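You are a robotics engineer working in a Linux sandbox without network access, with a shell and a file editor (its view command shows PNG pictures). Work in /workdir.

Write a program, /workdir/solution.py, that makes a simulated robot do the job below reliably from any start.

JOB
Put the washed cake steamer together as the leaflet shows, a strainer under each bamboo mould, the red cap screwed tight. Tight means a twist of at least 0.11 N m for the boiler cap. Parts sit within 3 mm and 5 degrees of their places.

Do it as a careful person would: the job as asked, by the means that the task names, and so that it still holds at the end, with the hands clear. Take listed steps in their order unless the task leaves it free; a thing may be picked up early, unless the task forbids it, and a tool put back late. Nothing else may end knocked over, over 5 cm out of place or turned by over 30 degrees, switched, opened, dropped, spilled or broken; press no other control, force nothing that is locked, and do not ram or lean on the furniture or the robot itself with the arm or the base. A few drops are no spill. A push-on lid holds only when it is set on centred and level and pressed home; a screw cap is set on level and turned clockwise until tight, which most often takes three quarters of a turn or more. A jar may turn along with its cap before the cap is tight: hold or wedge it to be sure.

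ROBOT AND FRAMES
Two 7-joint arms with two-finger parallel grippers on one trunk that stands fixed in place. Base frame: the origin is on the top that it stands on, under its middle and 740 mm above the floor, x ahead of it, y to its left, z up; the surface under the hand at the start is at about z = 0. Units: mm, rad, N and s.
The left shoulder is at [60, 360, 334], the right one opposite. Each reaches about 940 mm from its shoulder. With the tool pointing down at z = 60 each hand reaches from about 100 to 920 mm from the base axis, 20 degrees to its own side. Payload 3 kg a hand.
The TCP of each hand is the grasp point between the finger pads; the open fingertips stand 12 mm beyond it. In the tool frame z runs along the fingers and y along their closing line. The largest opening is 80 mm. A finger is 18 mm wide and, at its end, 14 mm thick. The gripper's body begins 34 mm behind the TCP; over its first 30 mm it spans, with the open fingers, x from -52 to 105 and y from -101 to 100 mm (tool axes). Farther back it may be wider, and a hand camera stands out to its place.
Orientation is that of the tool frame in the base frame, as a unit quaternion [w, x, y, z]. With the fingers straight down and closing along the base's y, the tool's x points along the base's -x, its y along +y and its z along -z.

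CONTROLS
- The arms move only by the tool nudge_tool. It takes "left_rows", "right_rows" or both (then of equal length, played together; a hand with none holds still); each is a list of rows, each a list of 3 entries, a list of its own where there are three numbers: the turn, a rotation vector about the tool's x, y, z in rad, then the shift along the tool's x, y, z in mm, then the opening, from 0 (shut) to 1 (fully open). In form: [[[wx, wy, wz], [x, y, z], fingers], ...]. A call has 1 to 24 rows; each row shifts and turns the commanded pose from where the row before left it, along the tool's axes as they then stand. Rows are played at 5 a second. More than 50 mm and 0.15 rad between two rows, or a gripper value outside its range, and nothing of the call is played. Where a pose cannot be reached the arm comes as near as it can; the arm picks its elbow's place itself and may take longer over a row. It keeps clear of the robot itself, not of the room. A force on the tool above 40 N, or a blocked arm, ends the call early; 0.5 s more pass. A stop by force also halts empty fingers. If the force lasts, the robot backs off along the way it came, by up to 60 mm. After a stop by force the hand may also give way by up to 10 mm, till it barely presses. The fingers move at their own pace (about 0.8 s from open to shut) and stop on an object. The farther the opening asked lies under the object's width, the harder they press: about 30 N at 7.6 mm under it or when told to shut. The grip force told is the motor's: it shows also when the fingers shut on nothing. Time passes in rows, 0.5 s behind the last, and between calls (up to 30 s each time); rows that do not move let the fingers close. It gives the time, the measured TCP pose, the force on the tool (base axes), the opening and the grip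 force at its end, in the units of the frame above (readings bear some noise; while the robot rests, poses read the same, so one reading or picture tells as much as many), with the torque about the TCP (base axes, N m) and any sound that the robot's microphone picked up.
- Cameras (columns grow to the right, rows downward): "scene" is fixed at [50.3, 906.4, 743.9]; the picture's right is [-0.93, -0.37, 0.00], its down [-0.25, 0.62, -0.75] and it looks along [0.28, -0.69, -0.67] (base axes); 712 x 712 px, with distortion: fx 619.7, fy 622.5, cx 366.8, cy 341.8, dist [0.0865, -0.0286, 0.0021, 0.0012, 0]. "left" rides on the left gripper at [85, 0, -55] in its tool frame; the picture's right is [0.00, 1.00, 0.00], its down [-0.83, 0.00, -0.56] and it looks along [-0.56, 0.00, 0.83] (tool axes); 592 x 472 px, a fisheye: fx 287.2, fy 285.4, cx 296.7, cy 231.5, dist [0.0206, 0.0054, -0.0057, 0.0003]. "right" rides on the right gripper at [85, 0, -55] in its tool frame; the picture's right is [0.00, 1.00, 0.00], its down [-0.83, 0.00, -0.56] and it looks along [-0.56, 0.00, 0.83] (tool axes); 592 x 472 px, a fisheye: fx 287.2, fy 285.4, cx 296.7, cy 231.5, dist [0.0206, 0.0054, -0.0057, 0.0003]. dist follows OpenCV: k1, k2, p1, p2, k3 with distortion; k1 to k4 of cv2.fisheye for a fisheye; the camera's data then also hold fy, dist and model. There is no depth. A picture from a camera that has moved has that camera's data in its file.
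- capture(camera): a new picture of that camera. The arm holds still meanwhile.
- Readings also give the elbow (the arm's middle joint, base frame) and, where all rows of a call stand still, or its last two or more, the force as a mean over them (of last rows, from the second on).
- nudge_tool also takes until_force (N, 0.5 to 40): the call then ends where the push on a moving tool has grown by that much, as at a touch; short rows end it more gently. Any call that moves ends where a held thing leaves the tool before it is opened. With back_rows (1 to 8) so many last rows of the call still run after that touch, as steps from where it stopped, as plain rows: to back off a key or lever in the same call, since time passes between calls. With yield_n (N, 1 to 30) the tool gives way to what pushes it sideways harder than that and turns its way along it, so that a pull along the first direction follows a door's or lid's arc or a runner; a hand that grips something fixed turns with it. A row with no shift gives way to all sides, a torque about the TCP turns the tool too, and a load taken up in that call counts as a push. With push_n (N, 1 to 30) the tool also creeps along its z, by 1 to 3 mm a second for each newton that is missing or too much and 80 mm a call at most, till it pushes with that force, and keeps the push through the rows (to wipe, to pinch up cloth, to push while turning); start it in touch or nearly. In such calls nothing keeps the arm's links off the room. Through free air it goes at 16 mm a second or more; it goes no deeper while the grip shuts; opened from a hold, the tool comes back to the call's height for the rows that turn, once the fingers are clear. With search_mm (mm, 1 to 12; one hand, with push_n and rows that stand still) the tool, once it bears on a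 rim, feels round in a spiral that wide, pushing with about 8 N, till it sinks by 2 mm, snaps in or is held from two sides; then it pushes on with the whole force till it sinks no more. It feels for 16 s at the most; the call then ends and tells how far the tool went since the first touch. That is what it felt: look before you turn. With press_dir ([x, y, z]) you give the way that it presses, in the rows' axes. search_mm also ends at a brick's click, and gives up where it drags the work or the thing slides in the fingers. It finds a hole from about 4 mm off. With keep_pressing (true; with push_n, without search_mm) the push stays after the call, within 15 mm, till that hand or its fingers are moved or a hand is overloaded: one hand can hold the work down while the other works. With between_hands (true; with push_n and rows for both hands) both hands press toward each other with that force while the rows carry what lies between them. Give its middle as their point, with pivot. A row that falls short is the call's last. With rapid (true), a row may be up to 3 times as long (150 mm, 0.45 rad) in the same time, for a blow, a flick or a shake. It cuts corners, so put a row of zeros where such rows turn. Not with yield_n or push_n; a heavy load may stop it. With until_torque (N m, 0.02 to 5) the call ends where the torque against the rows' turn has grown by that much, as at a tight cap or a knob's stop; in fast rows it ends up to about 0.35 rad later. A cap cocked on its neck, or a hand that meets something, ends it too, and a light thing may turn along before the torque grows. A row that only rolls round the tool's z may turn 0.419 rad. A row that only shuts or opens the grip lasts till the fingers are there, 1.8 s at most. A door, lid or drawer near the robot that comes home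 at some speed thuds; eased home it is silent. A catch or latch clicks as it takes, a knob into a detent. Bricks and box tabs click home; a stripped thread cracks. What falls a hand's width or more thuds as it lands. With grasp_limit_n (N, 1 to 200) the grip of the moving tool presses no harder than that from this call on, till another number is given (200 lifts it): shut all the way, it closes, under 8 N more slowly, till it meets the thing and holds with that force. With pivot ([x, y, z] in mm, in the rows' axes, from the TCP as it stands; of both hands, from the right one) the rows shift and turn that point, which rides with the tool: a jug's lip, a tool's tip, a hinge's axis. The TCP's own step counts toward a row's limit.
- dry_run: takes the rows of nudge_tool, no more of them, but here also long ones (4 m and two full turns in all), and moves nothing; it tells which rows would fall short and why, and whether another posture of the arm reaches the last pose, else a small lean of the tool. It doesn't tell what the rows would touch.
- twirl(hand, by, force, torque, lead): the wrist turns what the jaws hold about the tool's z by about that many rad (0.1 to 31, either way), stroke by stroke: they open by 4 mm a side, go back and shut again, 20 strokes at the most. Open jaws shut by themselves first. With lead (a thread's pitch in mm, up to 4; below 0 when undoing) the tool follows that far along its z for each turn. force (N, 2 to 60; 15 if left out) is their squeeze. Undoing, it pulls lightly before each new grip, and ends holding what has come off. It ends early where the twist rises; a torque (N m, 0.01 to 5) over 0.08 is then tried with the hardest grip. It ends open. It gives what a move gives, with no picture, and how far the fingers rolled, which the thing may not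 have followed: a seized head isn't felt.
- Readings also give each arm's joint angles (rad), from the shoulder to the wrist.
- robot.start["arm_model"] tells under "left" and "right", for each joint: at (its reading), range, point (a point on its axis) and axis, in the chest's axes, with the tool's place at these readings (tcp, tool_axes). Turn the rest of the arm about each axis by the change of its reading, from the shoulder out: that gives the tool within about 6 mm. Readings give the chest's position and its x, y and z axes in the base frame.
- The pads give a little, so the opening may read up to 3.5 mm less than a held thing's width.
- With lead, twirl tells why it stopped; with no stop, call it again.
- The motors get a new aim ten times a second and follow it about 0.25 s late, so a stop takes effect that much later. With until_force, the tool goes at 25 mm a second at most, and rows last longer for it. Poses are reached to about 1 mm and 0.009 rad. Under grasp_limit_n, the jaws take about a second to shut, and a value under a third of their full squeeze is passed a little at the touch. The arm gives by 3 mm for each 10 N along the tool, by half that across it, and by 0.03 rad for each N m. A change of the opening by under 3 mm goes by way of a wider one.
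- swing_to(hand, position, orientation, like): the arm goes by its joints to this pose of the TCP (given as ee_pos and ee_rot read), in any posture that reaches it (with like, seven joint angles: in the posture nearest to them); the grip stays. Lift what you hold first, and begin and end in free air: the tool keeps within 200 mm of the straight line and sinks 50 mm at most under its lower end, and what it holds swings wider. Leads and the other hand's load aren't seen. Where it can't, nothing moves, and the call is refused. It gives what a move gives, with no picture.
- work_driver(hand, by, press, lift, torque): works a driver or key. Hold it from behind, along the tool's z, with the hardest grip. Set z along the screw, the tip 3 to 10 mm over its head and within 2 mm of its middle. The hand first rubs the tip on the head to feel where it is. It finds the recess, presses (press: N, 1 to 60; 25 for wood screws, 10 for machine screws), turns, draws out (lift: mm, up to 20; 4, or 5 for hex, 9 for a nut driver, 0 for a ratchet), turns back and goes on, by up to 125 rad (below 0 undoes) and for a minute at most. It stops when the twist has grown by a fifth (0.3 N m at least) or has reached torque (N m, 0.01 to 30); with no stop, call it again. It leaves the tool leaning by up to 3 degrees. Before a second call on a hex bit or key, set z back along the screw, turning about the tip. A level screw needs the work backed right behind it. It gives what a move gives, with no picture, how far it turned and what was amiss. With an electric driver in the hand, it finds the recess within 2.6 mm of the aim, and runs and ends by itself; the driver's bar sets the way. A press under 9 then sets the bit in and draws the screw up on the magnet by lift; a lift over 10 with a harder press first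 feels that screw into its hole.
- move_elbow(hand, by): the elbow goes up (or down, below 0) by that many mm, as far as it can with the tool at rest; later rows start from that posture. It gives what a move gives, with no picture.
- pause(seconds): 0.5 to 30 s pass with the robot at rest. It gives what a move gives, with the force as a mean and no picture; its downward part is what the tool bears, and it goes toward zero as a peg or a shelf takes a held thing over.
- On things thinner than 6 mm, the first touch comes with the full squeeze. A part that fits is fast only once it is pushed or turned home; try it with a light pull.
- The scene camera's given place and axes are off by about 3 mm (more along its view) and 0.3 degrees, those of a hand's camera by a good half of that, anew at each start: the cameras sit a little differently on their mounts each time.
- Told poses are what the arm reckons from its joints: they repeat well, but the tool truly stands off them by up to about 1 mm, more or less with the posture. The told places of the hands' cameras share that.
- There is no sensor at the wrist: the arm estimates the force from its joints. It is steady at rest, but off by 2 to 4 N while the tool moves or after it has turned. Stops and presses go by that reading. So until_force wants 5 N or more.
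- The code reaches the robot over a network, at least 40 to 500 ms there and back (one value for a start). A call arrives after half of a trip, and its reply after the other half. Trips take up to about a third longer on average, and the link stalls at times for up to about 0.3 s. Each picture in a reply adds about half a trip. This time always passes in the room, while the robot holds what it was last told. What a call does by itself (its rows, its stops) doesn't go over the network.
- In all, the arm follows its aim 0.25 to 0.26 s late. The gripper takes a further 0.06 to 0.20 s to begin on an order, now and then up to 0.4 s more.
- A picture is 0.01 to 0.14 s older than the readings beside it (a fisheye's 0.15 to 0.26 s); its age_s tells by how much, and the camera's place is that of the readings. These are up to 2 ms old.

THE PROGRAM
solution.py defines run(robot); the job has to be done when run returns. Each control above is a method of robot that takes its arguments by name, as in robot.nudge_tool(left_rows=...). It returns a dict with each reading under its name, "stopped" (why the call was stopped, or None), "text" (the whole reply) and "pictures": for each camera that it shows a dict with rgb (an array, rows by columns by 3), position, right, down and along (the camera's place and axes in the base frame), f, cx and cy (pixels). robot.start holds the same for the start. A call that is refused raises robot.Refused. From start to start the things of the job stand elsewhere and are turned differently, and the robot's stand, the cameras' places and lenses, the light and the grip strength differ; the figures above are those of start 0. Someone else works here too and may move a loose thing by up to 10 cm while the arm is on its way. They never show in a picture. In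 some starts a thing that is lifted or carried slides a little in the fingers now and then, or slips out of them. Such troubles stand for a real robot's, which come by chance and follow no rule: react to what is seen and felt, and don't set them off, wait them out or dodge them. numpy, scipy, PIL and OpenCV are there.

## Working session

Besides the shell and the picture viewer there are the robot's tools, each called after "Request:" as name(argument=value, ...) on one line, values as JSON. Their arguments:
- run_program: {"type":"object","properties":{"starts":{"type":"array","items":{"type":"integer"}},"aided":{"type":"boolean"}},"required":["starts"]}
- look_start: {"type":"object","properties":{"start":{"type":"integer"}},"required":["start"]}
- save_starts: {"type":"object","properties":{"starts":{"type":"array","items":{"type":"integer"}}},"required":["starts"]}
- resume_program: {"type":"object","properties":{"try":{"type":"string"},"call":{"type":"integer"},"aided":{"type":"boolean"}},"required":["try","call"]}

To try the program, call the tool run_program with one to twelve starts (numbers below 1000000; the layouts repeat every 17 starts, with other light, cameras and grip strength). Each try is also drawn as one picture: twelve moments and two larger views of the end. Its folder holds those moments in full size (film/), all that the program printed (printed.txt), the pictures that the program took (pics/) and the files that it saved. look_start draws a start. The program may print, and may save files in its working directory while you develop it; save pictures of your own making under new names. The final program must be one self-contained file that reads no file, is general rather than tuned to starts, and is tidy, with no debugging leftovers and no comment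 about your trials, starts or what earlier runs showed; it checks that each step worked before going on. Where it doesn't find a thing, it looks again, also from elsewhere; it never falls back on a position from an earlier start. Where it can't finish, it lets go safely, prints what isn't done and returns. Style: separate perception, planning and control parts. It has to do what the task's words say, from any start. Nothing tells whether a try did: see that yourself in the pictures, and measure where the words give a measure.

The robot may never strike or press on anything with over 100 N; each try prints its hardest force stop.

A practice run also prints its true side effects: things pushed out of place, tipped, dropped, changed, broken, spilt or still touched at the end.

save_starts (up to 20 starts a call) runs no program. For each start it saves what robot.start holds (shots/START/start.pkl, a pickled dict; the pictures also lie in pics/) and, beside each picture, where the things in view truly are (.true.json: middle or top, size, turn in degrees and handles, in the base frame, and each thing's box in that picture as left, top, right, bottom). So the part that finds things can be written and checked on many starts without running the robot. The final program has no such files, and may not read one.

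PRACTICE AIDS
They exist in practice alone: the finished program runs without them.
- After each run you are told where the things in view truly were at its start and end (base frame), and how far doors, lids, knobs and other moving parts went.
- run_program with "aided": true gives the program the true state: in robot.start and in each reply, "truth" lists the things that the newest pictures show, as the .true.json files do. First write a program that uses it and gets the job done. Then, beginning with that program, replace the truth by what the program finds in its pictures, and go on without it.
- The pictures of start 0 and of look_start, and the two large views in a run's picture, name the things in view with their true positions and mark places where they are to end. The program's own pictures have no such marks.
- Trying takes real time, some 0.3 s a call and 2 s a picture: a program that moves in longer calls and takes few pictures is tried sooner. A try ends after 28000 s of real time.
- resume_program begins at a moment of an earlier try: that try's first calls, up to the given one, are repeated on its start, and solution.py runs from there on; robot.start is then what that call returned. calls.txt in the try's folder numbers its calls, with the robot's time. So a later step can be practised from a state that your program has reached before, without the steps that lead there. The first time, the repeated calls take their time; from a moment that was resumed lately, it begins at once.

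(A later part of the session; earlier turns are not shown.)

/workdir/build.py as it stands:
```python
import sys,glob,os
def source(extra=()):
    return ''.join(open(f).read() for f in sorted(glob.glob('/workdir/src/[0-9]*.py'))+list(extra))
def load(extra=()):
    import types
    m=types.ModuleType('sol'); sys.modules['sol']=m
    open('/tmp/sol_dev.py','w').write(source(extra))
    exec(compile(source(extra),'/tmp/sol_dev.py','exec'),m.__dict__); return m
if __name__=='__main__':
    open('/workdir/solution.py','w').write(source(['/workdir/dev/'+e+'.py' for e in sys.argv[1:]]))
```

```bash
cd /workdir && grep -n "strangers\|survey " runs/018_start88/trace.txt | cut -c1-200 | head -50; tail -12 runs/018_start88/trace.txt | cut -c1-200
```

```text
17:      survey open_boiler_shape [335.3  25.4  -0.4] yaw -90.0 moved [-0.7 -0.6 -0.4] e0.80 c0.87 v0.97 s0.83
18:      survey leaflet_shape [548.5  69.5   2. ] yaw 1.0 moved [-0.8 -4.5  2. ] e0.76 c0.76 v0.99 s0.76
19:      survey tray_shape [314.4 377.2  -0.8] yaw -5.0 moved [-1.6  1.2 -0.8] e0.91 c0.91 v0.93 s0.91
20:      survey tray_shape [ 356.2 -295.3   -1.1] yaw -0.0 moved [ 0.2 -1.3 -1.1] e0.76 c0.76 v1.00 s0.76
21:      survey tray_shape [400.3  37.   -0.9] yaw -90.2 moved [ 2.3 -1.  -0.9] e0.56 c0.56 v0.53 s0.56
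22:      survey tray_shape [ 601.7 -368.5   -0. ] yaw -0.2 moved [-0.3 -2.5 -0. ] e0.39 c0.39 v1.00 s0.39
23:      strangers nozzle plate [347.4 392.6   4. ] lean 0.2 moved [-0.6  0.6 -0. ] e0.82 c0.99 v1.00 s0.89 
24:      strangers mould [ 302.9 -345.1    3.6] lean 0.5 moved [-1.1  0.9 -0.4] e0.80 c0.98 v1.00 s0.87 
25:      strangers mould [ 346.6 -199.4    4.6] lean 0.5 moved [0.6 2.6 0.6] e0.80 c0.24 v1.00 s0.58 
26:      strangers mould [ 493.8 -386.9    4.1] lean 0.8 moved [-0.2  1.1  0.1] e0.69 c0.96 v1.00 s0.80 
27:      strangers mould [169.  -43.2  -0.3] lean 0.3 moved [-3.   2.8 -0.3] e0.70 c0.63 v0.99 s0.68 
28:      strangers cap [ 407.5 -422.2    4.8] lean 0.1 moved [-0.5 -0.2  0.8] e0.77 c0.97 v1.00 s0.85 
29:      strangers strainer [267.8 285.4   3.7] lean 0.0 moved [-0.2 -0.6 -0.3] e0.85 c0.85 v1.00 s0.85 
30:      strangers strainer [279.9 560.1  -0.3] lean 0.2 moved [-0.1  0.1 -0.3] e0.73 c0.73 v1.00 s0.73 
31:      strangers strainer [450.8 228.4   3.9] lean 0.1 moved [ 0.8 -1.6 -0.1] e0.69 c0.69 v1.00 s0.69 
32:      strangers strainer [180. 118.   0.] lean 0.1 moved [-0.  0.  0.] e0.64 c0.64 v1.00 s0.64 
  #168 t0 fit_on/release/look captu r  
      locate strainer [379.  118.6 100.4] lean 0.2 moved [ 0.5  0.1 -0. ] e0.57 c0.90 v1.00 s0.70 
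      SITS strainer [0.4 0.3 0.9] lean 0.2
>>> Trouble: no way to grip the strainer
>>> Trouble: no way to grip the strainer
>>> Trouble: no way to grip the strainer
>>> Trouble: no way to grip the strainer
>>> Trouble: no way to grip the strainer
>>> Trouble: no way to grip the strainer
>>> Trouble: no way to grip the strainer
  #169 t450 attempt/rest/travel swing r dq0.007 [379.6, -360.2, 600.4] w45.0 F[-0.7, 0.4, -1.7] 
>>> Not done: strainer not fitted, mould not fitted, mould not fitted, mould not fitted, mould not fitted
```

View /workdir/runs/018_start88/film.png

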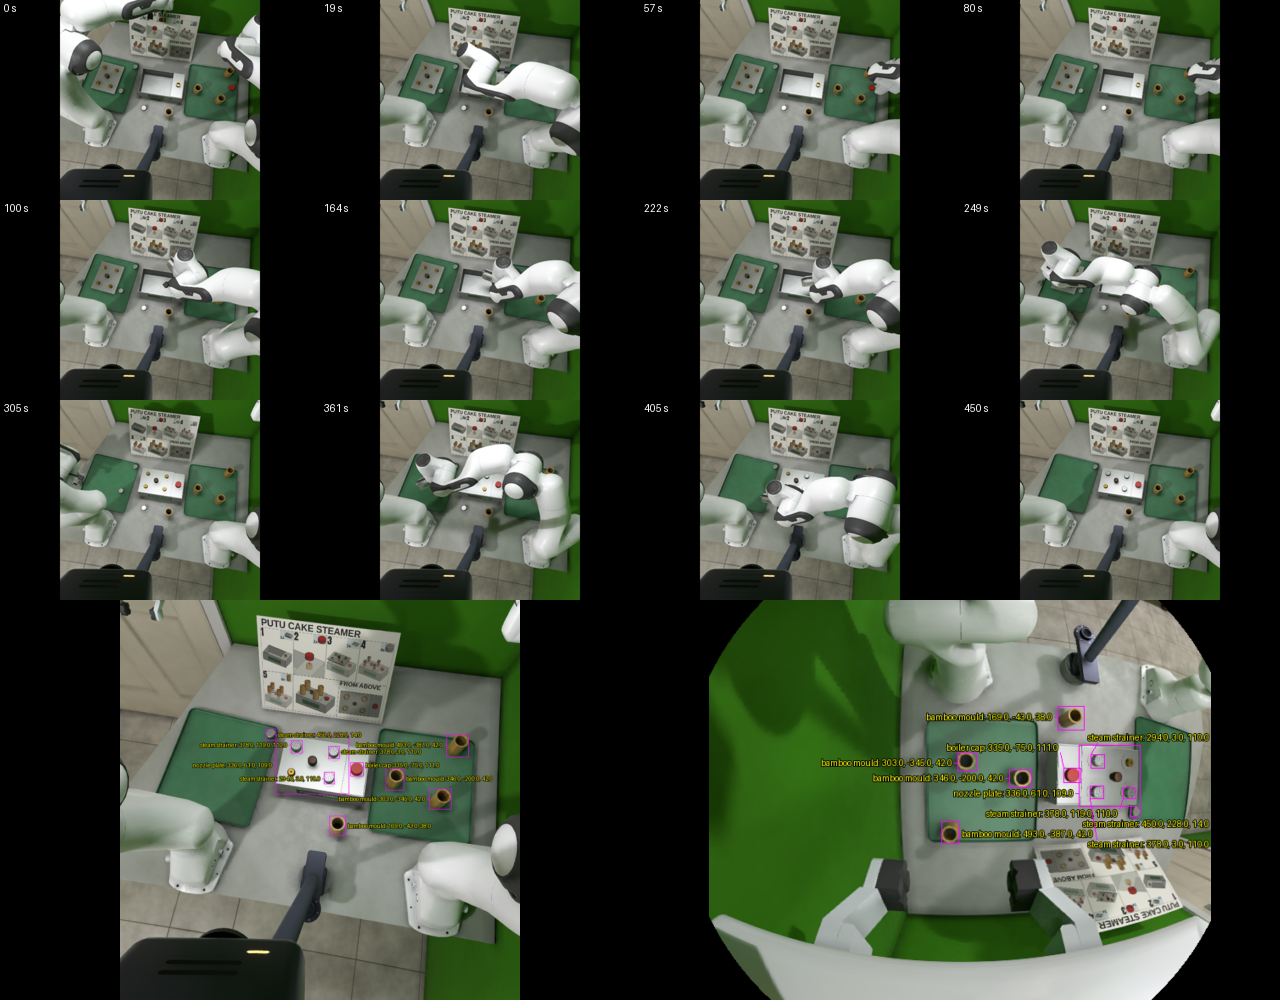

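View /workdir/runs/018_start89/film.png

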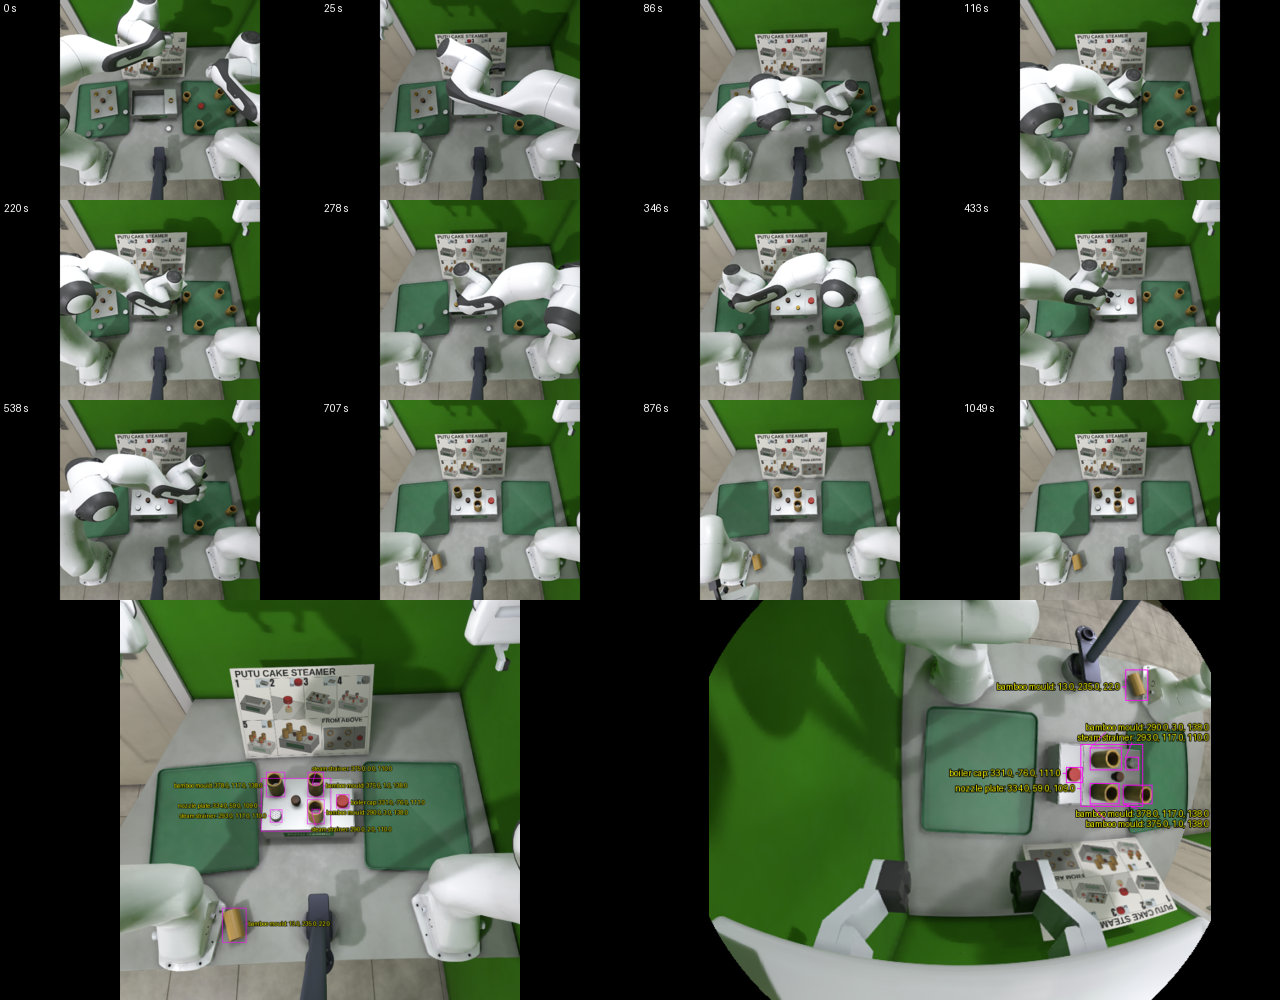

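```bash
cd /workdir && awk '/#270 /{p=1} /#376 /{p=0} p' runs/018_start89/trace.txt | grep -v "strangers" | cut -c1-330
```

```text
  #270 t617 fit_on/release/move nudge l 4 rows  [377.9, 116.3, 214.6] w58.1 F[-1.3, -0.9, 0.0] 
  #271 t0 fit_on/release/look captu l  
  #272 t619 release/back_out/move nudge l 3 rows  [398.0, 78.1, 214.5] w58.1 F[-1.1, -1.2, -0.9] 
  #273 t0 fit_on/release/look captu l  
      locate mould [377.9 116.1  99.8] lean 0.7 moved [-0.  -0.3 -1.1] e0.84 c0.79 v1.00 s0.82 
      SITS mould [ 0.5 -0.7 -0.8] lean 0.7
  #274 t622 take/go/travel swing l dq0.010 [397.8, 78.1, 294.6] w58.1 F[-0.4, -1.0, -0.8] 
  #275 t625 take/go/travel swing l dq0.012 [233.5, -202.7, 163.4] w58.1 F[-0.8, -1.1, -1.2] 
  #276 t0 do/take/look captu l  
      locate mould [ 198.2 -234.     3.8] lean 0.5 moved [ 0.  -0.3  0.4] e0.85 c0.76 v1.00 s0.81 
  #277 t0 work/do/take dry_r l  every row is in reach
  #278 t631 feel_way/enter/move nudge l 6 rows {'until_force': 10} [198.0, -234.5, 103.2] w58.1 F[0.1, 1.0, 0.4] 
  #279 t632 feel_way/enter/move nudge l 1 rows {'until_force': 10} [198.1, -234.5, 103.6] w58.1 F[0.1, 0.3, 0.2] 
  #280 t0 do/take/look captu l  
      locate mould [ 198.6 -234.1    4.4] lean 0.2 moved [ 0.5 -0.   0.5] e0.87 c0.51 v1.00 s0.73 
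  #281 t635 feel_way/enter/move nudge l 11 rows {'until_force': 10} [198.7, -234.2, 59.5] w58.1 F[-0.4, -1.3, 0.6] 
  #282 t637 take/grip/set_fingers nudge l 1 rows  [198.8, -234.2, 59.8] w44.2 F[-0.1, -1.2, 0.4] 
  #283 t638 take/back_out/move nudge l 5 rows  [197.8, -234.7, 103.7] w44.9 F[-0.7, 0.3, 0.2] 
  #284 t640 take/back_out/move nudge l 8 rows  [202.8, -230.9, 112.3] w0.0 F[-0.2, -0.4, -0.5] stopped in row 3 (left hand): the held thing left the tool; the commanded pose is now the measured one
>>> Trouble: the mould has left the fingers
  #285 t641 recover/free_hands/set_fingers nudge l 1 rows  [202.7, -230.9, 112.3] w50.2 F[-0.1, -0.5, -0.5] 
  #286 t643 free_hands/back_out/move nudge l 5 rows  [232.9, -201.0, 163.0] w50.2 F[0.5, -1.2, -1.1] 
  #287 t646 shots_over/go/travel swing l dq0.019 [242.7, -210.2, 164.4] w50.2 F[1.1, -1.0, 1.7] 
  #288 t648 shots_over/go/travel swing l dq0.030 [242.3, -231.7, 180.6] w50.2 F[0.1, -0.6, 0.8] 
  #289 t0 search/views_over/shots_over captu l  
      locate mould [292.2 118.  102.4] lean 0.0 moved [0. 0. 0.] e0.00 c0.00 v0.00 s0.00 
  #290 t652 shots_over/go/travel swing l dq0.019 [302.2, -231.2, 180.9] w50.2 F[0.5, -0.2, 0.4] 
  #291 t0 search/views_over/shots_over captu l  
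      locate mould [292.2 118.  102.4] lean 0.0 moved [0. 0. 0.] e0.00 c0.00 v0.00 s0.00 
  #292 t658 shots_over/go/travel swing l dq0.026 [179.0, -194.2, 177.3] w50.2 F[0.4, -0.8, 0.9] 
  #293 t0 search/views_over/shots_over captu l  
      locate mould [292.2 118.  102.4] lean 0.0 moved [0. 0. 0.] e0.00 c0.00 v0.00 s0.00 
  #294 t663 shots_over/go/travel swing l dq0.041 [334.2, -174.7, 180.8] w50.2 F[-0.5, -1.7, 1.3] 
  #295 t0 search/views_over/shots_over captu l  
      locate mould [292.2 118.  102.4] lean 0.0 moved [0. 0. 0.] e0.00 c0.00 v0.00 s0.00 
  #296 t671 shots_over/go/travel swing l dq0.008 [233.9, -363.9, 266.4] w50.2 F[0.8, -1.0, 2.0] 
  #297 t0 search/views_over/shots_over captu l  
      locate mould [292.2 118.  102.4] lean 0.0 moved [0. 0. 0.] e0.00 c0.00 v0.00 s0.00 
  #298 t680 shots_over/go/travel swing l dq0.006 [333.2, -364.3, 181.4] w50.2 F[-0.3, 0.0, 0.7] 
  #299 t0 search/views_over/shots_over captu l  
      locate mould [292.2 118.  102.4] lean 0.0 moved [0. 0. 0.] e0.00 c0.00 v0.00 s0.00 
  #300 t689 go/rest/travel swing l dq0.004 [529.2, -8.2, 431.2] w50.2 F[0.4, -0.9, 0.9] 
  #301 t692 go/rest/travel swing l dq0.009 [380.3, 359.5, 600.4] w50.2 F[-0.3, -0.2, 0.0] 
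  #302 t694 shots_over/go/travel swing r dq0.020 [396.4, -114.4, 361.8] w45.2 F[-0.2, 2.1, -0.3] 
  #303 t696 shots_over/go/travel swing r dq0.020 [173.8, 15.6, 176.6] w45.2 F[2.2, 2.0, -0.3] 
  #304 t0 search/views_over/shots_over captu r  
      locate mould [292.2 118.  102.4] lean 0.0 moved [0. 0. 0.] e0.00 c0.00 v0.00 s0.00 
  #305 t703 put_aside/take/set_fingers nudge l 1 rows  [379.9, 360.2, 600.3] w58.1 F[-0.2, -1.9, 0.9] 
  #306 t705 go/rest/travel swing r dq0.010 [395.8, -114.9, 363.4] w45.2 F[1.0, 2.4, 0.3] 
  #307 t707 go/rest/travel swing r dq0.012 [380.2, -360.3, 600.4] w45.2 F[0.5, 2.2, 0.2] 
  #308 t721 take/go/travel swing l dq0.011 [78.7, 187.9, 715.1] w58.1 F[-0.6, 0.7, 0.9] 
  #309 t724 take/go/travel swing l dq0.029 [-158.9, 448.5, 707.3] w58.1 F[-1.2, -1.1, -1.0] 
  #310 t727 take/go/travel swing l dq0.011 [-297.1, 136.5, 529.8] w58.1 F[0.2, -0.1, -1.5] 
  #311 t730 take/go/travel swing l dq0.030 [-425.8, 99.3, 244.5] w58.1 F[-0.2, -0.1, 1.0] 
  #312 t732 take/go/travel swing l dq0.203 [-59.7, 158.4, 129.6] w58.1 F[-0.5, 0.3, -2.3] 
  #313 t0 put_aside/take/look captu l  
      locate mould [-18.9 210.7  24. ] lean 89.2 moved [-3.8  3.8 -0.2] e0.34 c0.74 v1.00 s0.50 
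  #314 t0 do/put_aside/take dry_r l  left hand would fall short: row 7, 8 (row 7: the arm would meet the robot's body; short by 11.0 mm and 0.0 rad; no clear posture reaches the last pose from here; it does with the tool turned by [0.157
  #315 t736 take/go/travel swing l dq0.221 [-64.3, 161.4, 129.7] w58.1 F[-0.4, -0.8, -2.4] 
  #316 t0 put_aside/take/look captu l  
      locate mould [-20.2 212.5  23.9] lean 88.9 moved [-1.3  1.8 -0.1] e0.37 c0.76 v1.00 s0.53 
  #317 t0 do/put_aside/take dry_r l  left hand would fall short: row 7, 8 (row 7: the arm would meet the robot's body; short by 9.0 mm and 0.0 rad; no clear posture reaches the last pose from here; it does with the tool turned by [0.157,
  #318 t0 put_aside/take/look captu l  
      locate mould [-21.1 215.6  23.7] lean 89.7 moved [-0.9  3.1 -0.2] e0.43 c0.75 v1.00 s0.55 
  #319 t0 do/put_aside/take dry_r l  left hand would fall short: row 7, 8 (row 7: the arm would meet the robot's body; short by 13.0 mm and 0.0 rad; no clear posture reaches the last pose from here; it does with the tool turned by [0.314
  #320 t745 take/go/travel swing l dq0.054 [-70.7, 165.4, 128.9] w58.1 F[-1.0, -0.1, -0.4] 
  #321 t0 put_aside/take/look captu l  
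      locate mould [-22.5 221.2  23.6] lean 90.4 moved [-1.4  5.6 -0.2] e0.65 c0.86 v1.00 s0.73 
  #322 t0 do/put_aside/take dry_r l  left hand would fall short: row 6, 7, 8 (row 6: the arm would meet the robot's body; short by 7.0 mm and 0.0 rad; no clear posture reaches the last pose from here)
  #323 t749 take/go/travel swing l dq0.081 [-77.6, 169.4, 128.5] w58.1 F[0.4, -0.9, -1.5] 
  #324 t0 put_aside/take/look captu l  
      locate mould [-22.9 222.7  23.2] lean 90.6 moved [-0.4  1.5 -0.4] e0.77 c0.83 v1.00 s0.79 
  #325 t0 do/put_aside/take dry_r l  left hand would fall short: row 5, 6, 7, 8 (row 5: the arm would meet the robot's body; short by 4.0 mm and 0.0 rad; no clear posture reaches the last pose from here)
  #326 t0 put_aside/take/look captu l  
      locate mould [-22.9 222.9  22.7] lean 90.5 moved [ 0.   0.2 -0.5] e0.77 c0.83 v1.00 s0.79 
  #327 t0 do/put_aside/take dry_r l  left hand would fall short: row 5, 6, 7, 8 (row 5: the arm would meet the robot's body; short by 9.0 mm and 0.0 rad; no clear posture reaches the last pose from here)
>>> Trouble: the hand does not get to the mould
  #328 t760 take/go/travel swing l dq0.055 [-79.6, 171.6, 127.7] w58.1 F[0.0, -0.7, -0.9] 
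  #329 t0 put_aside/take/look captu l  
      locate mould [-22.9 223.   22.2] lean 90.2 moved [ 0.   0.1 -0.5] e0.77 c0.84 v1.00 s0.80 
  #330 t0 do/put_aside/take dry_r l  left hand would fall short: row 5, 6, 7, 8 (row 5: the arm would meet the robot's body; short by 10.0 mm and 0.0 rad; no clear posture reaches the last pose from here)
  #331 t0 put_aside/take/look captu l  
      locate mould [-22.7 223.2  21.7] lean 89.8 moved [ 0.1  0.2 -0.4] e0.77 c0.83 v1.00 s0.79 
  #332 t0 do/put_aside/take dry_r l  left hand would fall short: row 5, 6, 7, 8 (row 5: the arm would meet the robot's body; short by 10.0 mm and 0.0 rad; no clear posture reaches the last pose from here)
  #333 t0 put_aside/take/look captu l  
      locate mould [-22.6 223.4  21.4] lean 89.6 moved [ 0.1  0.1 -0.4] e0.77 c0.83 v1.00 s0.79 
  #334 t0 do/put_aside/take dry_r l  left hand would fall short: row 5, 6, 7, 8 (row 5: the arm would meet the robot's body; short by 11.0 mm and 0.0 rad; no clear posture reaches the last pose from here)
  #335 t804 take/go/travel swing l dq0.032 [-79.6, 171.7, 126.6] w58.1 F[0.5, -1.1, -0.8] 
  #336 t0 put_aside/take/look captu l  
      locate mould [-22.5 223.5  21. ] lean 89.8 moved [ 0.1  0.1 -0.4] e0.80 c0.85 v1.00 s0.82 
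  #337 t0 do/put_aside/take dry_r l  left hand would fall short: row 5, 6, 7, 8 (row 5: the arm would meet the robot's body; short by 11.0 mm and 0.0 rad; no clear posture reaches the last pose from here)
>>> Trouble: the hand does not get to the mould
  #338 t817 take/go/travel swing l dq0.035 [-379.3, 27.1, 528.9] w58.1 F[0.6, -0.3, 0.7] 
  #339 t819 take/go/travel swing l dq0.044 [-460.9, 521.3, 932.0] w58.1 F[-1.3, -2.0, 1.2] 
  #340 t821 take/go/travel swing l dq0.040 [-255.1, 189.2, 992.3] w58.1 F[-0.5, -1.9, 0.6] 
  #341 t823 take/go/travel swing l dq0.041 [78.7, 164.6, 975.8] w58.1 F[-1.7, -4.2, 2.1] 
  #342 t825 take/go/travel swing l dq0.053 [257.0, 391.2, 881.7] w58.1 F[-1.9, -3.1, 1.7] 
  #343 t827 take/go/travel swing l dq0.011 [170.4, 630.5, 729.6] w58.1 F[0.2, -4.0, 1.1] 
  #344 t829 take/go/travel swing l dq0.011 [-235.7, 542.0, 388.9] w58.1 F[0.4, -3.7, 3.1] 
  #345 t832 take/go/travel swing l dq0.017 [-119.2, 203.5, 151.6] w58.1 F[1.1, -0.8, 2.3] 
  #346 t834 take/go/travel swing l dq0.032 [-66.9, 162.6, 125.8] w58.1 F[0.8, -2.6, 2.3] 
  #347 t0 put_aside/take/look captu l  
      locate mould [-22.9 223.8  20.6] lean 89.8 moved [-0.3  0.3 -0.3] e0.76 c0.85 v1.00 s0.79 
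  #348 t0 do/put_aside/take dry_r l  left hand would fall short: row 7, 8 (row 7: the arm would meet the robot's body; short by 10.0 mm and 0.0 rad; no clear posture reaches the last pose from here; it does with the tool turned by [0.297
  #349 t839 take/go/travel swing l dq0.148 [-67.8, 163.2, 125.7] w58.1 F[0.4, -1.8, 1.9] 
  #350 t0 put_aside/take/look captu l  
      locate mould [-22.7 223.8  20.5] lean 89.7 moved [ 0.2  0.  -0.2] e0.77 c0.83 v1.00 s0.79 
  #351 t0 do/put_aside/take dry_r l  left hand would fall short: row 7, 8 (row 7: the arm would meet the robot's body; short by 10.0 mm and 0.0 rad; no clear posture reaches the last pose from here; it does with the tool turned by [0.297
>>> Trouble: no way to grip the mould
  #352 t849 take/go/travel swing l dq0.068 [-80.4, 171.5, 125.8] w58.1 F[0.8, -2.2, 2.4] 
  #353 t0 put_aside/take/look captu l  
      locate mould [-22.7 224.5  20.3] lean 89.8 moved [-0.1  0.6 -0.2] e0.79 c0.79 v1.00 s0.79 
  #354 t0 do/put_aside/take dry_r l  left hand would fall short: row 5, 6, 7, 8 (row 5: the arm would meet the robot's body; short by 11.0 mm and 0.0 rad; no clear posture reaches the last pose from here)
  #355 t853 take/go/travel swing l dq0.029 [-80.5, 172.0, 125.8] w58.1 F[0.0, -3.0, 2.1] 
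  #356 t0 put_aside/take/look captu l  
      locate mould [-22.8 224.4  20. ] lean 89.6 moved [-0.1 -0.1 -0.3] e0.78 c0.84 v1.00 s0.81 
  #357 t0 do/put_aside/take dry_r l  left hand would fall short: row 5, 6, 7, 8 (row 5: the arm would meet the robot's body; short by 11.0 mm and 0.0 rad; no clear posture reaches the last pose from here)
  #358 t866 take/go/travel swing l dq0.017 [-155.7, 564.9, 204.1] w58.1 F[-0.6, -4.8, 2.3] 
  #359 t868 take/go/travel swing l dq0.004 [116.1, 679.6, 437.5] w58.1 F[0.2, -2.0, 2.2] 
  #360 t870 take/go/travel swing l dq0.413 [152.5, 578.0, 614.8] w58.1 F[-0.1, -0.3, 2.1] 
  #361 t873 take/go/travel swing l dq0.022 [76.5, 226.5, 577.0] w58.1 F[1.6, -0.3, 0.8] 
  #362 t876 take/go/travel swing l dq0.063 [-89.3, 238.9, 329.6] w58.1 F[-0.1, -1.8, -1.5] 
  #363 t878 take/go/travel swing l dq0.031 [-80.4, 172.1, 125.2] w58.1 F[0.6, 0.8, -1.3] 
  #364 t0 put_aside/take/look captu l  
      locate mould [-22.3 224.1  19.7] lean 89.4 moved [ 0.5 -0.3 -0.3] e0.78 c0.83 v1.00 s0.80 
  #365 t0 do/put_aside/take dry_r l  left hand would fall short: row 5, 6, 7, 8 (row 5: the arm would meet the robot's body; short by 12.0 mm and 0.0 rad; no clear posture reaches the last pose from here)
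  #366 t882 take/go/travel swing l dq0.103 [-43.4, 149.5, 124.7] w58.1 F[-0.4, 0.3, -0.4] 
  #367 t0 put_aside/take/look captu l  
      locate mould [-22.4 224.8  19.6] lean 88.6 moved [-0.1  0.7 -0.2] e0.71 c0.72 v1.00 s0.71 
  #368 t0 do/put_aside/take dry_r l  left hand would fall short: row 3, 4, 5, 6, 7, 8 (row 3: the arm would meet the robot's body; short by 15.0 mm and 0.0 rad; no clear posture reaches the last pose from here)
  #369 t888 take/go/travel swing l dq0.032 [-80.6, 172.0, 125.0] w58.1 F[1.1, -0.1, -1.8] 
  #370 t0 put_aside/take/look captu l  
      locate mould [-21.9 224.1  19.2] lean 88.8 moved [ 0.5 -0.7 -0.3] e0.79 c0.85 v1.00 s0.82 
  #371 t0 do/put_aside/take dry_r l  left hand would fall short: row 5, 6, 7, 8 (row 5: the arm would meet the robot's body; short by 12.0 mm and 0.0 rad; no clear posture reaches the last pose from here)
  #372 t895 take/go/travel swing l dq0.198 [-79.7, 171.0, 124.7] w58.1 F[0.6, 0.1, -0.5] 
  #373 t0 put_aside/take/look captu l  
      locate mould [-22.6 223.9  19.1] lean 89.0 moved [-0.6 -0.2 -0.1] e0.81 c0.87 v1.00 s0.83 
  #374 t0 do/put_aside/take dry_r l  left hand would fall short: row 5, 6, 7, 8 (row 5: the arm would meet the robot's body; short by 11.0 mm and 0.0 rad; no clear posture reaches the last pose from here)
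>>> Trouble: no way to grip the mould
  #375 t905 take/go/travel swing l dq0.043 [-79.8, 171.3, 124.4] w58.1 F[-0.9, -1.2, -1.1] 
```

```bash
cd /workdir; cat fake.py layouts.py; cat t_right.py; grep -B3 "left the fingers" runs/01[2-8]_*/trace.txt | grep -v "016_" | cut -c1-250
```

```text
"""A kinematic stand-in for the robot, to test planning and the control flow."""
import build,pickle,sys,time,numpy as np
from layouts import layout
import os
S=build.load(['/workdir/dev/truthsight.py']+['/workdir/dev/drop.py']*('DROP' in os.environ)); globals().update({k:v for k,v in S.__dict__.items() if not k.startswith('__')})
KINDS={"boiler cap":CAP,"nozzle plate":PLATE,"steam strainer":STRAINER,"bamboo mould":MOULD}
EXTRA={0:[(54,96)],2:[(113,232)]}
class Fake:
    class Refused(Exception): pass
    def __init__(s,n,drops=0.0,seed=0):
        s.start=st=pickle.load(open(f'shots/{n}/start.pkl','rb')); s.rng=np.random.default_rng(seed); s.drops=drops
        s.arms={h:Arm(h,st['arm_model'][h],np.array(st['chest position'])) for h in OTHER}
        s.q={h:s.arms[h].from_reading(st[h+'_joint angles']) for h in OTHER}; s.w={h:80.0 for h in OTHER}
        s.aim={h:s.arms[h].tool_pose(s.q[h]) for h in OTHER}
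        s.held={h:None for h in OTHER}; s.calls=s.pics=s.turned=0; s.things=[]; s.trays=[]
        for t in layout(n):
            c,y=t['centre'],np.radians(t['yaw'])
            if 'steamer boiler' in t['name']: s.boiler=pose([c[0],c[1],0],turn_z(y))
            elif 'leaflet' in t['name']: s.leaflet=pose([c[0],c[1],0],turn_z(y+np.pi/2))@pose([-96.5,0,0])
            elif 'tray' in t['name']: s.trays.append(pose([c[0],c[1],0],turn_z(y+np.pi/2)))
            elif t['name'] in KINDS: s.things.append(Thing(KINDS[t['name']],pose([*c[:2],t['foot_top_z'][0]],turn_z(y))))
        by=s.boiler[1,3]; s.walls=[pose([0,by-560,0],turn_z(-np.pi/2)),pose([797,0,0])]
        if len(s.trays)<2: s.trays.append(pose([350,by+320,0]))
        more=list(EXTRA.get(n,[]))+[(470,by+150)]
        while sum(t.kind is STRAINER for t in s.things)<4: s.things.append(Thing(STRAINER,pose([*more.pop(0),0])))
        s.scene=Scene(np.array(st['pictures']['scene']['position']),[],s.boiler,s.leaflet,s.trays,s.walls,s.things,True)
        st.update(s.reply())
        for p in st['pictures'].values(): p['fake']=s
    def reply(s,stopped=None,**more):
        r=dict(stopped=stopped,text=stopped or '',**more); s.calls+=1
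        for h in OTHER:
            T=s.arms[h].tool_pose(s.q[h]); x,y,z,w=Rotation.from_matrix(T[:3,:3]).as_quat()
            r.update({h+'_ee_pos':T[:3,3],h+'_ee_rot':[w,x,y,z],h+'_joint angles':s.arms[h].to_reading(s.q[h]),h+'_width':s.w[h]})
            if s.held[h]: s.held[h][0].pose=T@s.held[h][1]
        return r
    def swing_to(s,hand,position,orientation,like):
        if s.held[hand] and s.held[hand][0].kind is not PLATE and s.rng.random()<s.drops:
            t=s.held[hand][0]; at=t.middle; s.held[hand]=None; s.w[hand]=0; q=s.rng.integers(1,2+(t.kind is not MOULD))
            for _ in range(200):
                p=at+s.rng.normal(0,45,3); t.pose=pose([p[0],p[1],s.scene.ground(p)],turn_z(s.rng.uniform(0,6.3)))@tipped(t.kind,q*np.pi/2)
                ends=np.array([t.pose[:3,3]+t.pose[:3,2]*k*t.kind.height for k in (0.2,0.5,0.8)])
                feet=[Solid(pose([60,y,0]),75,0,300) for y in (-360,360)]
                if not s.scene.on_boiler(p) and min(o.distance(ends).min() for o in solids_in(s.scene,t)+feet)>t.kind.radius: break
            print('    drop',t.kind.name,np.round(t.middle),q); s.drops/=3
            return s.reply('the thing left')
        s.q[hand]=s.arms[hand].from_reading(like); s.aim[hand]=s.arms[hand].tool_pose(s.q[hand]); return s.reply()
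    def dry_run(s,**kw): return dict(text='every row is in reach')
    def floor(s,t):
        if s.scene.on_boiler(t.middle): return {CAP:109,PLATE:86.5}.get(t.kind,99.5)
        return s.scene.ground(t.middle)
    def nudge_tool(s,until_force=None,**kw):
        h='left' if 'left_rows' in kw else 'right'; rows=kw[h+'_rows']; assert 1<=len(rows)<=24
        for r in rows:
            assert np.linalg.norm(r[1])<=50 and np.linalg.norm(r[0])<=0.15 and 0<=r[2]<=1,r
            s.aim[h]=s.aim[h]@pose(r[1],turn(r[0])); s.q[h]=s.arms[h].track(s.q[h],[s.aim[h]]*2)[0][-1]; T=s.arms[h].tool_pose(s.q[h])
            if r[2]>0.1:
                if s.held[h]:
                    t=s.held[h][0]
                    if lean(t.pose)>0.05: print('    let go',t.kind.name,'at lean %.0f'%np.degrees(lean(t.pose)),'tool lean %.0f'%(180-np.degrees(lean(T))))
                    t.pose=settled(t,s.floor(t))
                s.held[h]=None; s.w[h]=r[2]*80
            elif not s.held[h]:
                near=[t for t in s.things if solids_of(t)[-5 if t.kind is PLATE else 0].distance(T[None,:3,3])[0]<4]
                s.w[h]=span(near[0].kind,invert(near[0].pose)@T)-1 if near else 0
                if near:
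                    at=invert(T)@near[0].pose; s.held[h]=(near[0],pose(rotation=turn(np.cross(at[:3,2],unit(at[:3,2]*([0,1,0] if is_endwise(invert(at)) else [1,0,1])))))@at)
            s.reply(); s.calls-=1
            if until_force and s.held[h]:
                t=s.held[h][0]; low=t.middle[2]-(tipped(t.kind,lean(t.pose))@[0,0,t.kind.height/2,1])[2]
                if low<s.floor(t)+1.2: s.aim[h]=T; return s.reply('the force on the tool changed by as much as was asked')
        return s.reply()
    def twirl(s,hand,by,**kw):
        r=min(by,max(14-s.turned,0.03)); s.turned+=r
        s.aim[hand]=shifted(s.aim[hand],-r/2*UP); s.q[hand]=s.arms[hand].track(s.q[hand],[s.aim[hand]]*2)[0][-1]
        cap=[t for t in s.things if t.kind is CAP][0]; cap.pose=shifted(cap.pose,-r/2*UP)
        return s.reply('the twist at the wrist rose to the torque asked for' if r<by else None,**{'fingers rolled':r})
    def capture(s,camera):
        s.pics+=1; return dict(pictures={camera:dict(fake=s)})
if __name__=='__main__':
    for n in map(int,sys.argv[2:]):
        f=Fake(n%17,float(sys.argv[1]),n); t0=time.time(); job=Job(f); job.run()
        print(n,'done',[int(st.thing is not None) for st in job.steps],'calls',f.calls,'pics',f.pics,'%.0fs'%(time.time()-t0),flush=True)
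import json,glob,numpy as np
def layout(s):
    out=[]
    for f in sorted(glob.glob(f'/workdir/shots/{s}/pics/*.true.json')):
        for t in json.load(open(f))['things']:
            if not any(o['name']==t['name'] and np.allclose(o['centre'],t['centre'],atol=3) for o in out): out.append(t)
    return out
if __name__=='__main__':
    import pickle
    for s in range(17):
        L=layout(s); st=pickle.load(open(f'shots/{s}/start.pkl','rb'))
        def f(n,y=False): return ' '.join('(%d,%d%s%s)'%(t['centre'][0],t['centre'][1],'' if t['foot_top_z'][0] else '_',' y%d'%t['yaw'] if y else '') for t in L if n in t['name'])
        print(s,'B',f('steamer boiler'),'L',f('leaflet',1),'P',f('plate',1),'C',f('cap'),'\n   S',f('strainer'),'M',f('bamboo'),'\n   T',f('tray',1),'| hands',st['left_ee_pos'],st['right_ee_pos'],'scene',np.round(st['pictures']['scene']['position']), st['chest position'], st['arm_model']['left']['point'][0])
import sys; argv=sys.argv; sys.argv=['x']
from fake import *
np.set_printoptions(precision=1,suppress=True,linewidth=200)
def setup(n,kind,q,seed):
    f=Fake(n%17); j=Job(f); rng=np.random.default_rng(seed); sc=j.scene
    sc.boiler,sc.leaflet,sc.trays,sc.walls,sc.surveyed=f.boiler,f.leaflet,f.trays,f.walls,True
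    if kind is not CAP:
        for t in f.things:
            if t.kind is PLATE: t.pose=f.boiler@pose(PLATE_SEAT)
            if t.kind is CAP: t.pose=f.boiler@pose(CAP_SEAT)
    if kind is MOULD: f.things[:]=[t for t in f.things if t.kind is not STRAINER]
    t=[t for t in f.things if t.kind is kind][seed%COUNTS[kind]]; at=t.middle
    feet=[Solid(pose([60,y,0]),75,0,300) for y in (-360,360)]
    for _ in range(2000):
        p=at+rng.random()*(f.boiler[:3,3]-at)+rng.normal(0,45,3); t.pose=pose([p[0],p[1],f.scene.ground(p)],turn_z(rng.uniform(0,6.3)))@tipped(kind,q*np.pi/2)
        ends=np.array([t.pose[:3,3]+t.pose[:3,2]*k*kind.height for k in (0.2,0.5,0.8)])
        if not f.scene.on_boiler(p) and min(o.distance(ends).min() for o in solids_in(f.scene,t)+feet)>kind.radius: break
    sc.things=[Thing(o.kind,o.pose.copy(),f.scene.on_boiler(o.middle)) for o in f.things]
    for s,h in j.hands.items():
        f.q[s]=j.planner.rest[s]; f.aim[s]=h.arm.tool_pose(f.q[s]); h.read(f.reply()); h.aim=h.pose
    mine=sc.things[f.things.index(t)]
    return f,j,t,mine
if __name__=='__main__':
    kind={'c':CAP,'s':STRAINER,'m':MOULD}[argv[1]]; q=int(argv[2]); ok=0
    seeds=range(int(argv[3]),int(argv[4]))
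    for n in seeds:
        f,j,t,mine=setup(n,kind,q,n); t0=time.time(); at=mine.middle
        gap=min(o.distance(at[None])[0] for o in solids_in(j.scene,mine) if o.half[-1]>8)
        try:
            for _ in range(5):
                if not (t.quarters and j.put_aside(mine)): break
            r='OK' if not t.quarters else 'no grip q%d'%t.quarters
        except Trouble as e: r=str(e)
        ok+=r=='OK'
        print(n,at,'dir %.0f'%np.degrees(np.arctan2(*mine.pose[1::-1,2])),'gap %.0f'%gap,r,'%.0fs'%(time.time()-t0),flush=True)
    print(ok,'of',len(seeds))
--
--
--
--
--
--
--
--
--
runs/018_start82/trace.txt-  #78 t260 take/grip/set_fingers nudge r 1 rows  [413.8, 367.8, 37.4] w27.5 F[-1.3, -0.2, 0.5] 
runs/018_start82/trace.txt-  #79 t261 take/back_out/move nudge r 5 rows  [414.0, 367.7, 82.1] w27.5 F[-1.0, -2.3, -3.1] 
runs/018_start82/trace.txt-  #80 t263 take/back_out/move nudge r 7 rows  [413.3, 369.1, 141.3] w0.0 F[-0.6, 0.7, -0.7] stopped in row 7 (right hand): the held thing left the tool; the commanded pose is now the measured one
runs/018_start82/trace.txt:>>> Trouble: the nozzle plate has left the fingers
--
runs/018_start89/trace.txt-  #282 t637 take/grip/set_fingers nudge l 1 rows  [198.8, -234.2, 59.8] w44.2 F[-0.1, -1.2, 0.4] 
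runs/018_start89/trace.txt-  #283 t638 take/back_out/move nudge l 5 rows  [197.8, -234.7, 103.7] w44.9 F[-0.7, 0.3, 0.2] 
runs/018_start89/trace.txt-  #284 t640 take/back_out/move nudge l 8 rows  [202.8, -230.9, 112.3] w0.0 F[-0.2, -0.4, -0.5] stopped in row 3 (left hand): the held thing left the tool; the commanded pose is now the measured one
runs/018_start89/trace.txt:>>> Trouble: the mould has left the fingers
```

```bash
cd /workdir && awk '/#36 /{p=1} /#66 /{p=0} p' runs/018_start84/trace.txt | cut -c1-230;  awk '/#76 /{p=1} /#100 /{p=0} p' runs/018_start82/trace.txt | cut -c1-230
```

```text
  #36 t124 set_down/release/move nudge r 4 rows  [340.6, -420.9, 118.8] w58.4 F[0.6, 2.5, -1.1] 
  #37 t0 set_down/release/look captu r  
  #38 t126 release/back_out/move nudge r 5 rows  [378.5, -459.0, 159.1] w58.4 F[1.6, 1.2, 1.1] 
  #39 t0 set_down/release/look captu r  
      locate mould [ 341.  -419.8    4.3] lean 0.3 moved [-0.   0.6  0.3] e0.88 c0.71 v1.00 s0.81 
  #40 t131 do/take/set_fingers nudge r 1 rows  [378.5, -458.7, 158.8] w49.6 F[1.5, 0.7, -0.3] 
  #41 t132 take/go/travel swing r dq0.005 [378.5, -459.3, 289.6] w49.6 F[0.6, 1.9, -0.3] 
  #42 t134 take/go/travel swing r dq0.042 [221.4, -463.6, 121.3] w49.6 F[-0.7, 1.4, 1.8] 
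  #43 t137 take/go/travel swing r dq0.041 [213.1, -538.2, 251.6] w49.6 F[-1.2, 1.8, 0.8] 
  #44 t138 take/go/travel swing r dq0.063 [213.0, -538.9, 121.9] w49.6 F[0.2, 2.7, 0.4] 
  #45 t0 do/take/look captu r  
      locate cap [ 135.6 -489.2    1. ] lean 0.2 moved [-1.9  0.2  0. ] e0.91 c0.89 v1.00 s0.90 
  #46 t0 work/do/take dry_r r  every row is in reach
  #47 t152 feel_way/enter/move nudge r 6 rows {'until_force': 10} [179.4, -500.7, 61.7] w49.6 F[0.6, -0.6, 0.3] 
  #48 t154 feel_way/enter/move nudge r 2 rows {'until_force': 10} [160.9, -496.2, 43.5] w49.6 F[-2.3, 0.9, 0.7] 
  #49 t0 do/take/look captu r  
      locate cap [ 137.3 -492.1    1.1] lean 0.2 moved [ 1.8 -3.   0. ] e0.22 c0.00 v1.00 s0.13 
>>> Trouble: the cap is no longer where it was
  #50 t155 recover/free_hands/set_fingers nudge r 1 rows  [161.0, -496.2, 43.6] w61.6 F[-2.0, 0.9, 0.9] 
  #51 t156 free_hands/back_out/move nudge r 2 rows  [179.0, -500.9, 62.4] w61.6 F[-1.0, 1.6, 0.2] 
  #52 t158 free_hands/back_out/move nudge r 6 rows  [213.3, -538.8, 122.1] w61.6 F[-0.8, -0.1, -0.8] 
  #53 t159 shots_over/go/travel swing r dq0.034 [169.5, -509.0, 176.7] w61.6 F[-0.3, -0.8, -0.9] 
  #54 t0 search/views_over/shots_over captu r  
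      locate cap [ 335.1 -274.5  111.5] lean 0.0 moved [0. 0. 0.] e0.00 c0.00 v0.00 s0.00 
      strangers cap [  88.  -524.4    0. ] lean 0.1 moved [-1.7 -0.7  0. ] e0.91 c0.95 v1.00 s0.92 
  #55 t175 do/take/set_fingers nudge r 1 rows  [169.6, -509.1, 176.6] w49.6 F[1.1, 0.1, -0.5] 
  #56 t176 take/go/travel swing r dq0.044 [133.7, -583.2, 121.3] w49.6 F[-2.2, -0.3, -0.4] 
  #57 t0 do/take/look captu r  
      locate cap [  88.2 -524.3    0.3] lean 0.1 moved [0.2 0.1 0.3] e0.90 c0.87 v1.00 s0.89 
  #58 t0 work/do/take dry_r r  every row is in reach
  #59 t190 feel_way/enter/move nudge r 5 rows {'until_force': 10} [123.9, -551.4, 61.9] w49.6 F[-1.3, -1.1, -1.1] 
  #60 t191 feel_way/enter/move nudge r 2 rows {'until_force': 10} [108.9, -540.3, 42.4] w49.6 F[2.7, -0.1, -0.3] 
  #61 t0 do/take/look captu r  
      locate cap [  88.1 -524.3    0.1] lean 0.1 moved [-0.1 -0.  -0.2] e0.86 c0.94 v1.00 s0.89 
  #62 t194 feel_way/enter/move nudge r 10 rows {'until_force': 10} [88.9, -524.8, 16.1] w49.6 F[-0.4, -0.2, -0.1] 
  #63 t196 take/grip/set_fingers nudge r 1 rows  [88.9, -524.9, 16.0] w35.6 F[0.2, -0.7, 0.2] 
  #64 t198 take/back_out/move nudge r 7 rows  [124.1, -551.3, 61.6] w35.6 F[0.7, 0.2, 0.0] 
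  #65 t200 take/back_out/move nudge r 7 rows  [133.9, -583.3, 121.2] w35.6 F[-0.1, 0.1, -1.6] 
  #76 t0 do/take/look captu r  
      locate nozzle plate [414.5 368.    2.7] lean 0.3 moved [ 0.3 -0.   0.4] e0.86 c0.94 v0.98 s0.89 
  #77 t258 feel_way/enter/move nudge r 9 rows {'until_force': 10} [413.8, 367.8, 37.2] w54.1 F[-1.6, -0.2, 0.0] 
  #78 t260 take/grip/set_fingers nudge r 1 rows  [413.8, 367.8, 37.4] w27.5 F[-1.3, -0.2, 0.5] 
  #79 t261 take/back_out/move nudge r 5 rows  [414.0, 367.7, 82.1] w27.5 F[-1.0, -2.3, -3.1] 
  #80 t263 take/back_out/move nudge r 7 rows  [413.3, 369.1, 141.3] w0.0 F[-0.6, 0.7, -0.7] stopped in row 7 (right hand): the held thing left the tool; the commanded pose is now the measured one
>>> Trouble: the nozzle plate has left the fingers
  #81 t264 recover/free_hands/set_fingers nudge r 1 rows  [413.4, 369.1, 141.5] w50.2 F[-0.4, 0.4, -0.5] 
  #82 t265 free_hands/back_out/move nudge r 1 rows  [412.4, 369.3, 142.7] w50.2 F[-0.2, -0.5, -0.7] 
  #83 t268 go/rest/travel swing r dq0.027 [593.9, -27.1, 415.0] w50.2 F[-2.5, -0.9, -2.0] 
  #84 t271 go/rest/travel swing r dq0.008 [379.6, -360.2, 600.1] w50.2 F[6.3, -5.4, -3.9] 
  #85 t274 shots_over/go/travel swing l dq0.012 [453.9, 368.5, 180.6] w50.6 F[-0.8, 0.2, 0.4] 
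  #86 t0 search/views_over/shots_over captu l  
      locate nozzle plate [334.2  59.9  85.7] lean 2.6 moved [-0.4 -1.2 -3.8] e0.23 c0.00 v0.31 s0.13 
      strangers nozzle plate [414.3 370.4   2.7] lean 0.2 moved [ 0.2 -0.3 -1.3] e0.88 c0.98 v0.99 s0.92 
      strangers strainer [275.6 531.4   0.6] lean 0.3 moved [-2.5  2.7  0.6] e0.51 c0.51 v1.00 s0.51 
  #87 t286 shots_over/go/travel swing l dq0.038 [334.2, 64.7, 216.7] w50.6 F[-2.3, 0.4, -1.6] 
  #88 t0 measure_boiler/views_over/shots_over captu l  
  #89 t289 shots_over/go/travel swing l dq0.013 [270.2, -20.9, 229.0] w50.6 F[-1.0, -1.1, -1.0] 
  #90 t290 shots_over/go/travel swing l dq0.034 [333.9, -13.0, 217.3] w50.6 F[-1.1, 1.8, 1.9] 
  #91 t0 measure_boiler/views_over/shots_over captu l  
      locate_boiler boiler_shape [333.7  26.1  -0.2] yaw -90.8 moved [-0.3  0.1 -0.2] e0.90 c0.90 v0.92 s0.90
      locate_boiler boiler_shape [333.5  26.3   0. ] yaw -91.0 moved [-0.2  0.2  0.2] e0.91 c0.91 v0.78 s0.91
      locate_boiler boiler_shape [334.1  25.   -0.2] yaw -90.6 moved [ 0.4 -1.1  0. ] e0.89 c0.89 v0.91 s0.89
  #92 t294 do/take/set_fingers nudge r 1 rows  [379.7, -360.3, 599.9] w54.4 F[6.5, -6.8, -2.2] 
  #93 t296 go/rest/travel swing l dq0.009 [380.3, 360.6, 600.2] w50.6 F[-0.4, 0.0, -0.3] 
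  #94 t299 take/go/travel swing r dq0.023 [593.9, -24.5, 416.2] w54.4 F[-1.2, -1.8, 0.1] 
  #95 t301 take/go/travel swing r dq0.011 [413.9, 370.8, 143.0] w54.4 F[-0.3, -0.5, -0.2] 
  #96 t0 do/take/look captu r  
      locate nozzle plate [413.4 370.1   3.3] lean 0.4 moved [-0.9 -0.3  0.5] e0.89 c0.98 v1.00 s0.92 
      strangers strainer [260.1 433.4   4.8] lean 0.3 moved [-3.5 -0.7  0.8] e0.42 c0.42 v1.00 s0.42 
  #97 t0 work/do/take dry_r r  every row is in reach
  #98 t310 feel_way/enter/move nudge r 4 rows {'until_force': 10} [413.5, 370.1, 83.2] w54.4 F[-1.1, -0.3, 2.2] 
  #99 t311 feel_way/enter/move nudge r 1 rows {'until_force': 10} [413.7, 370.5, 71.2] w54.4 F[-0.8, 0.8, -0.5] 
```

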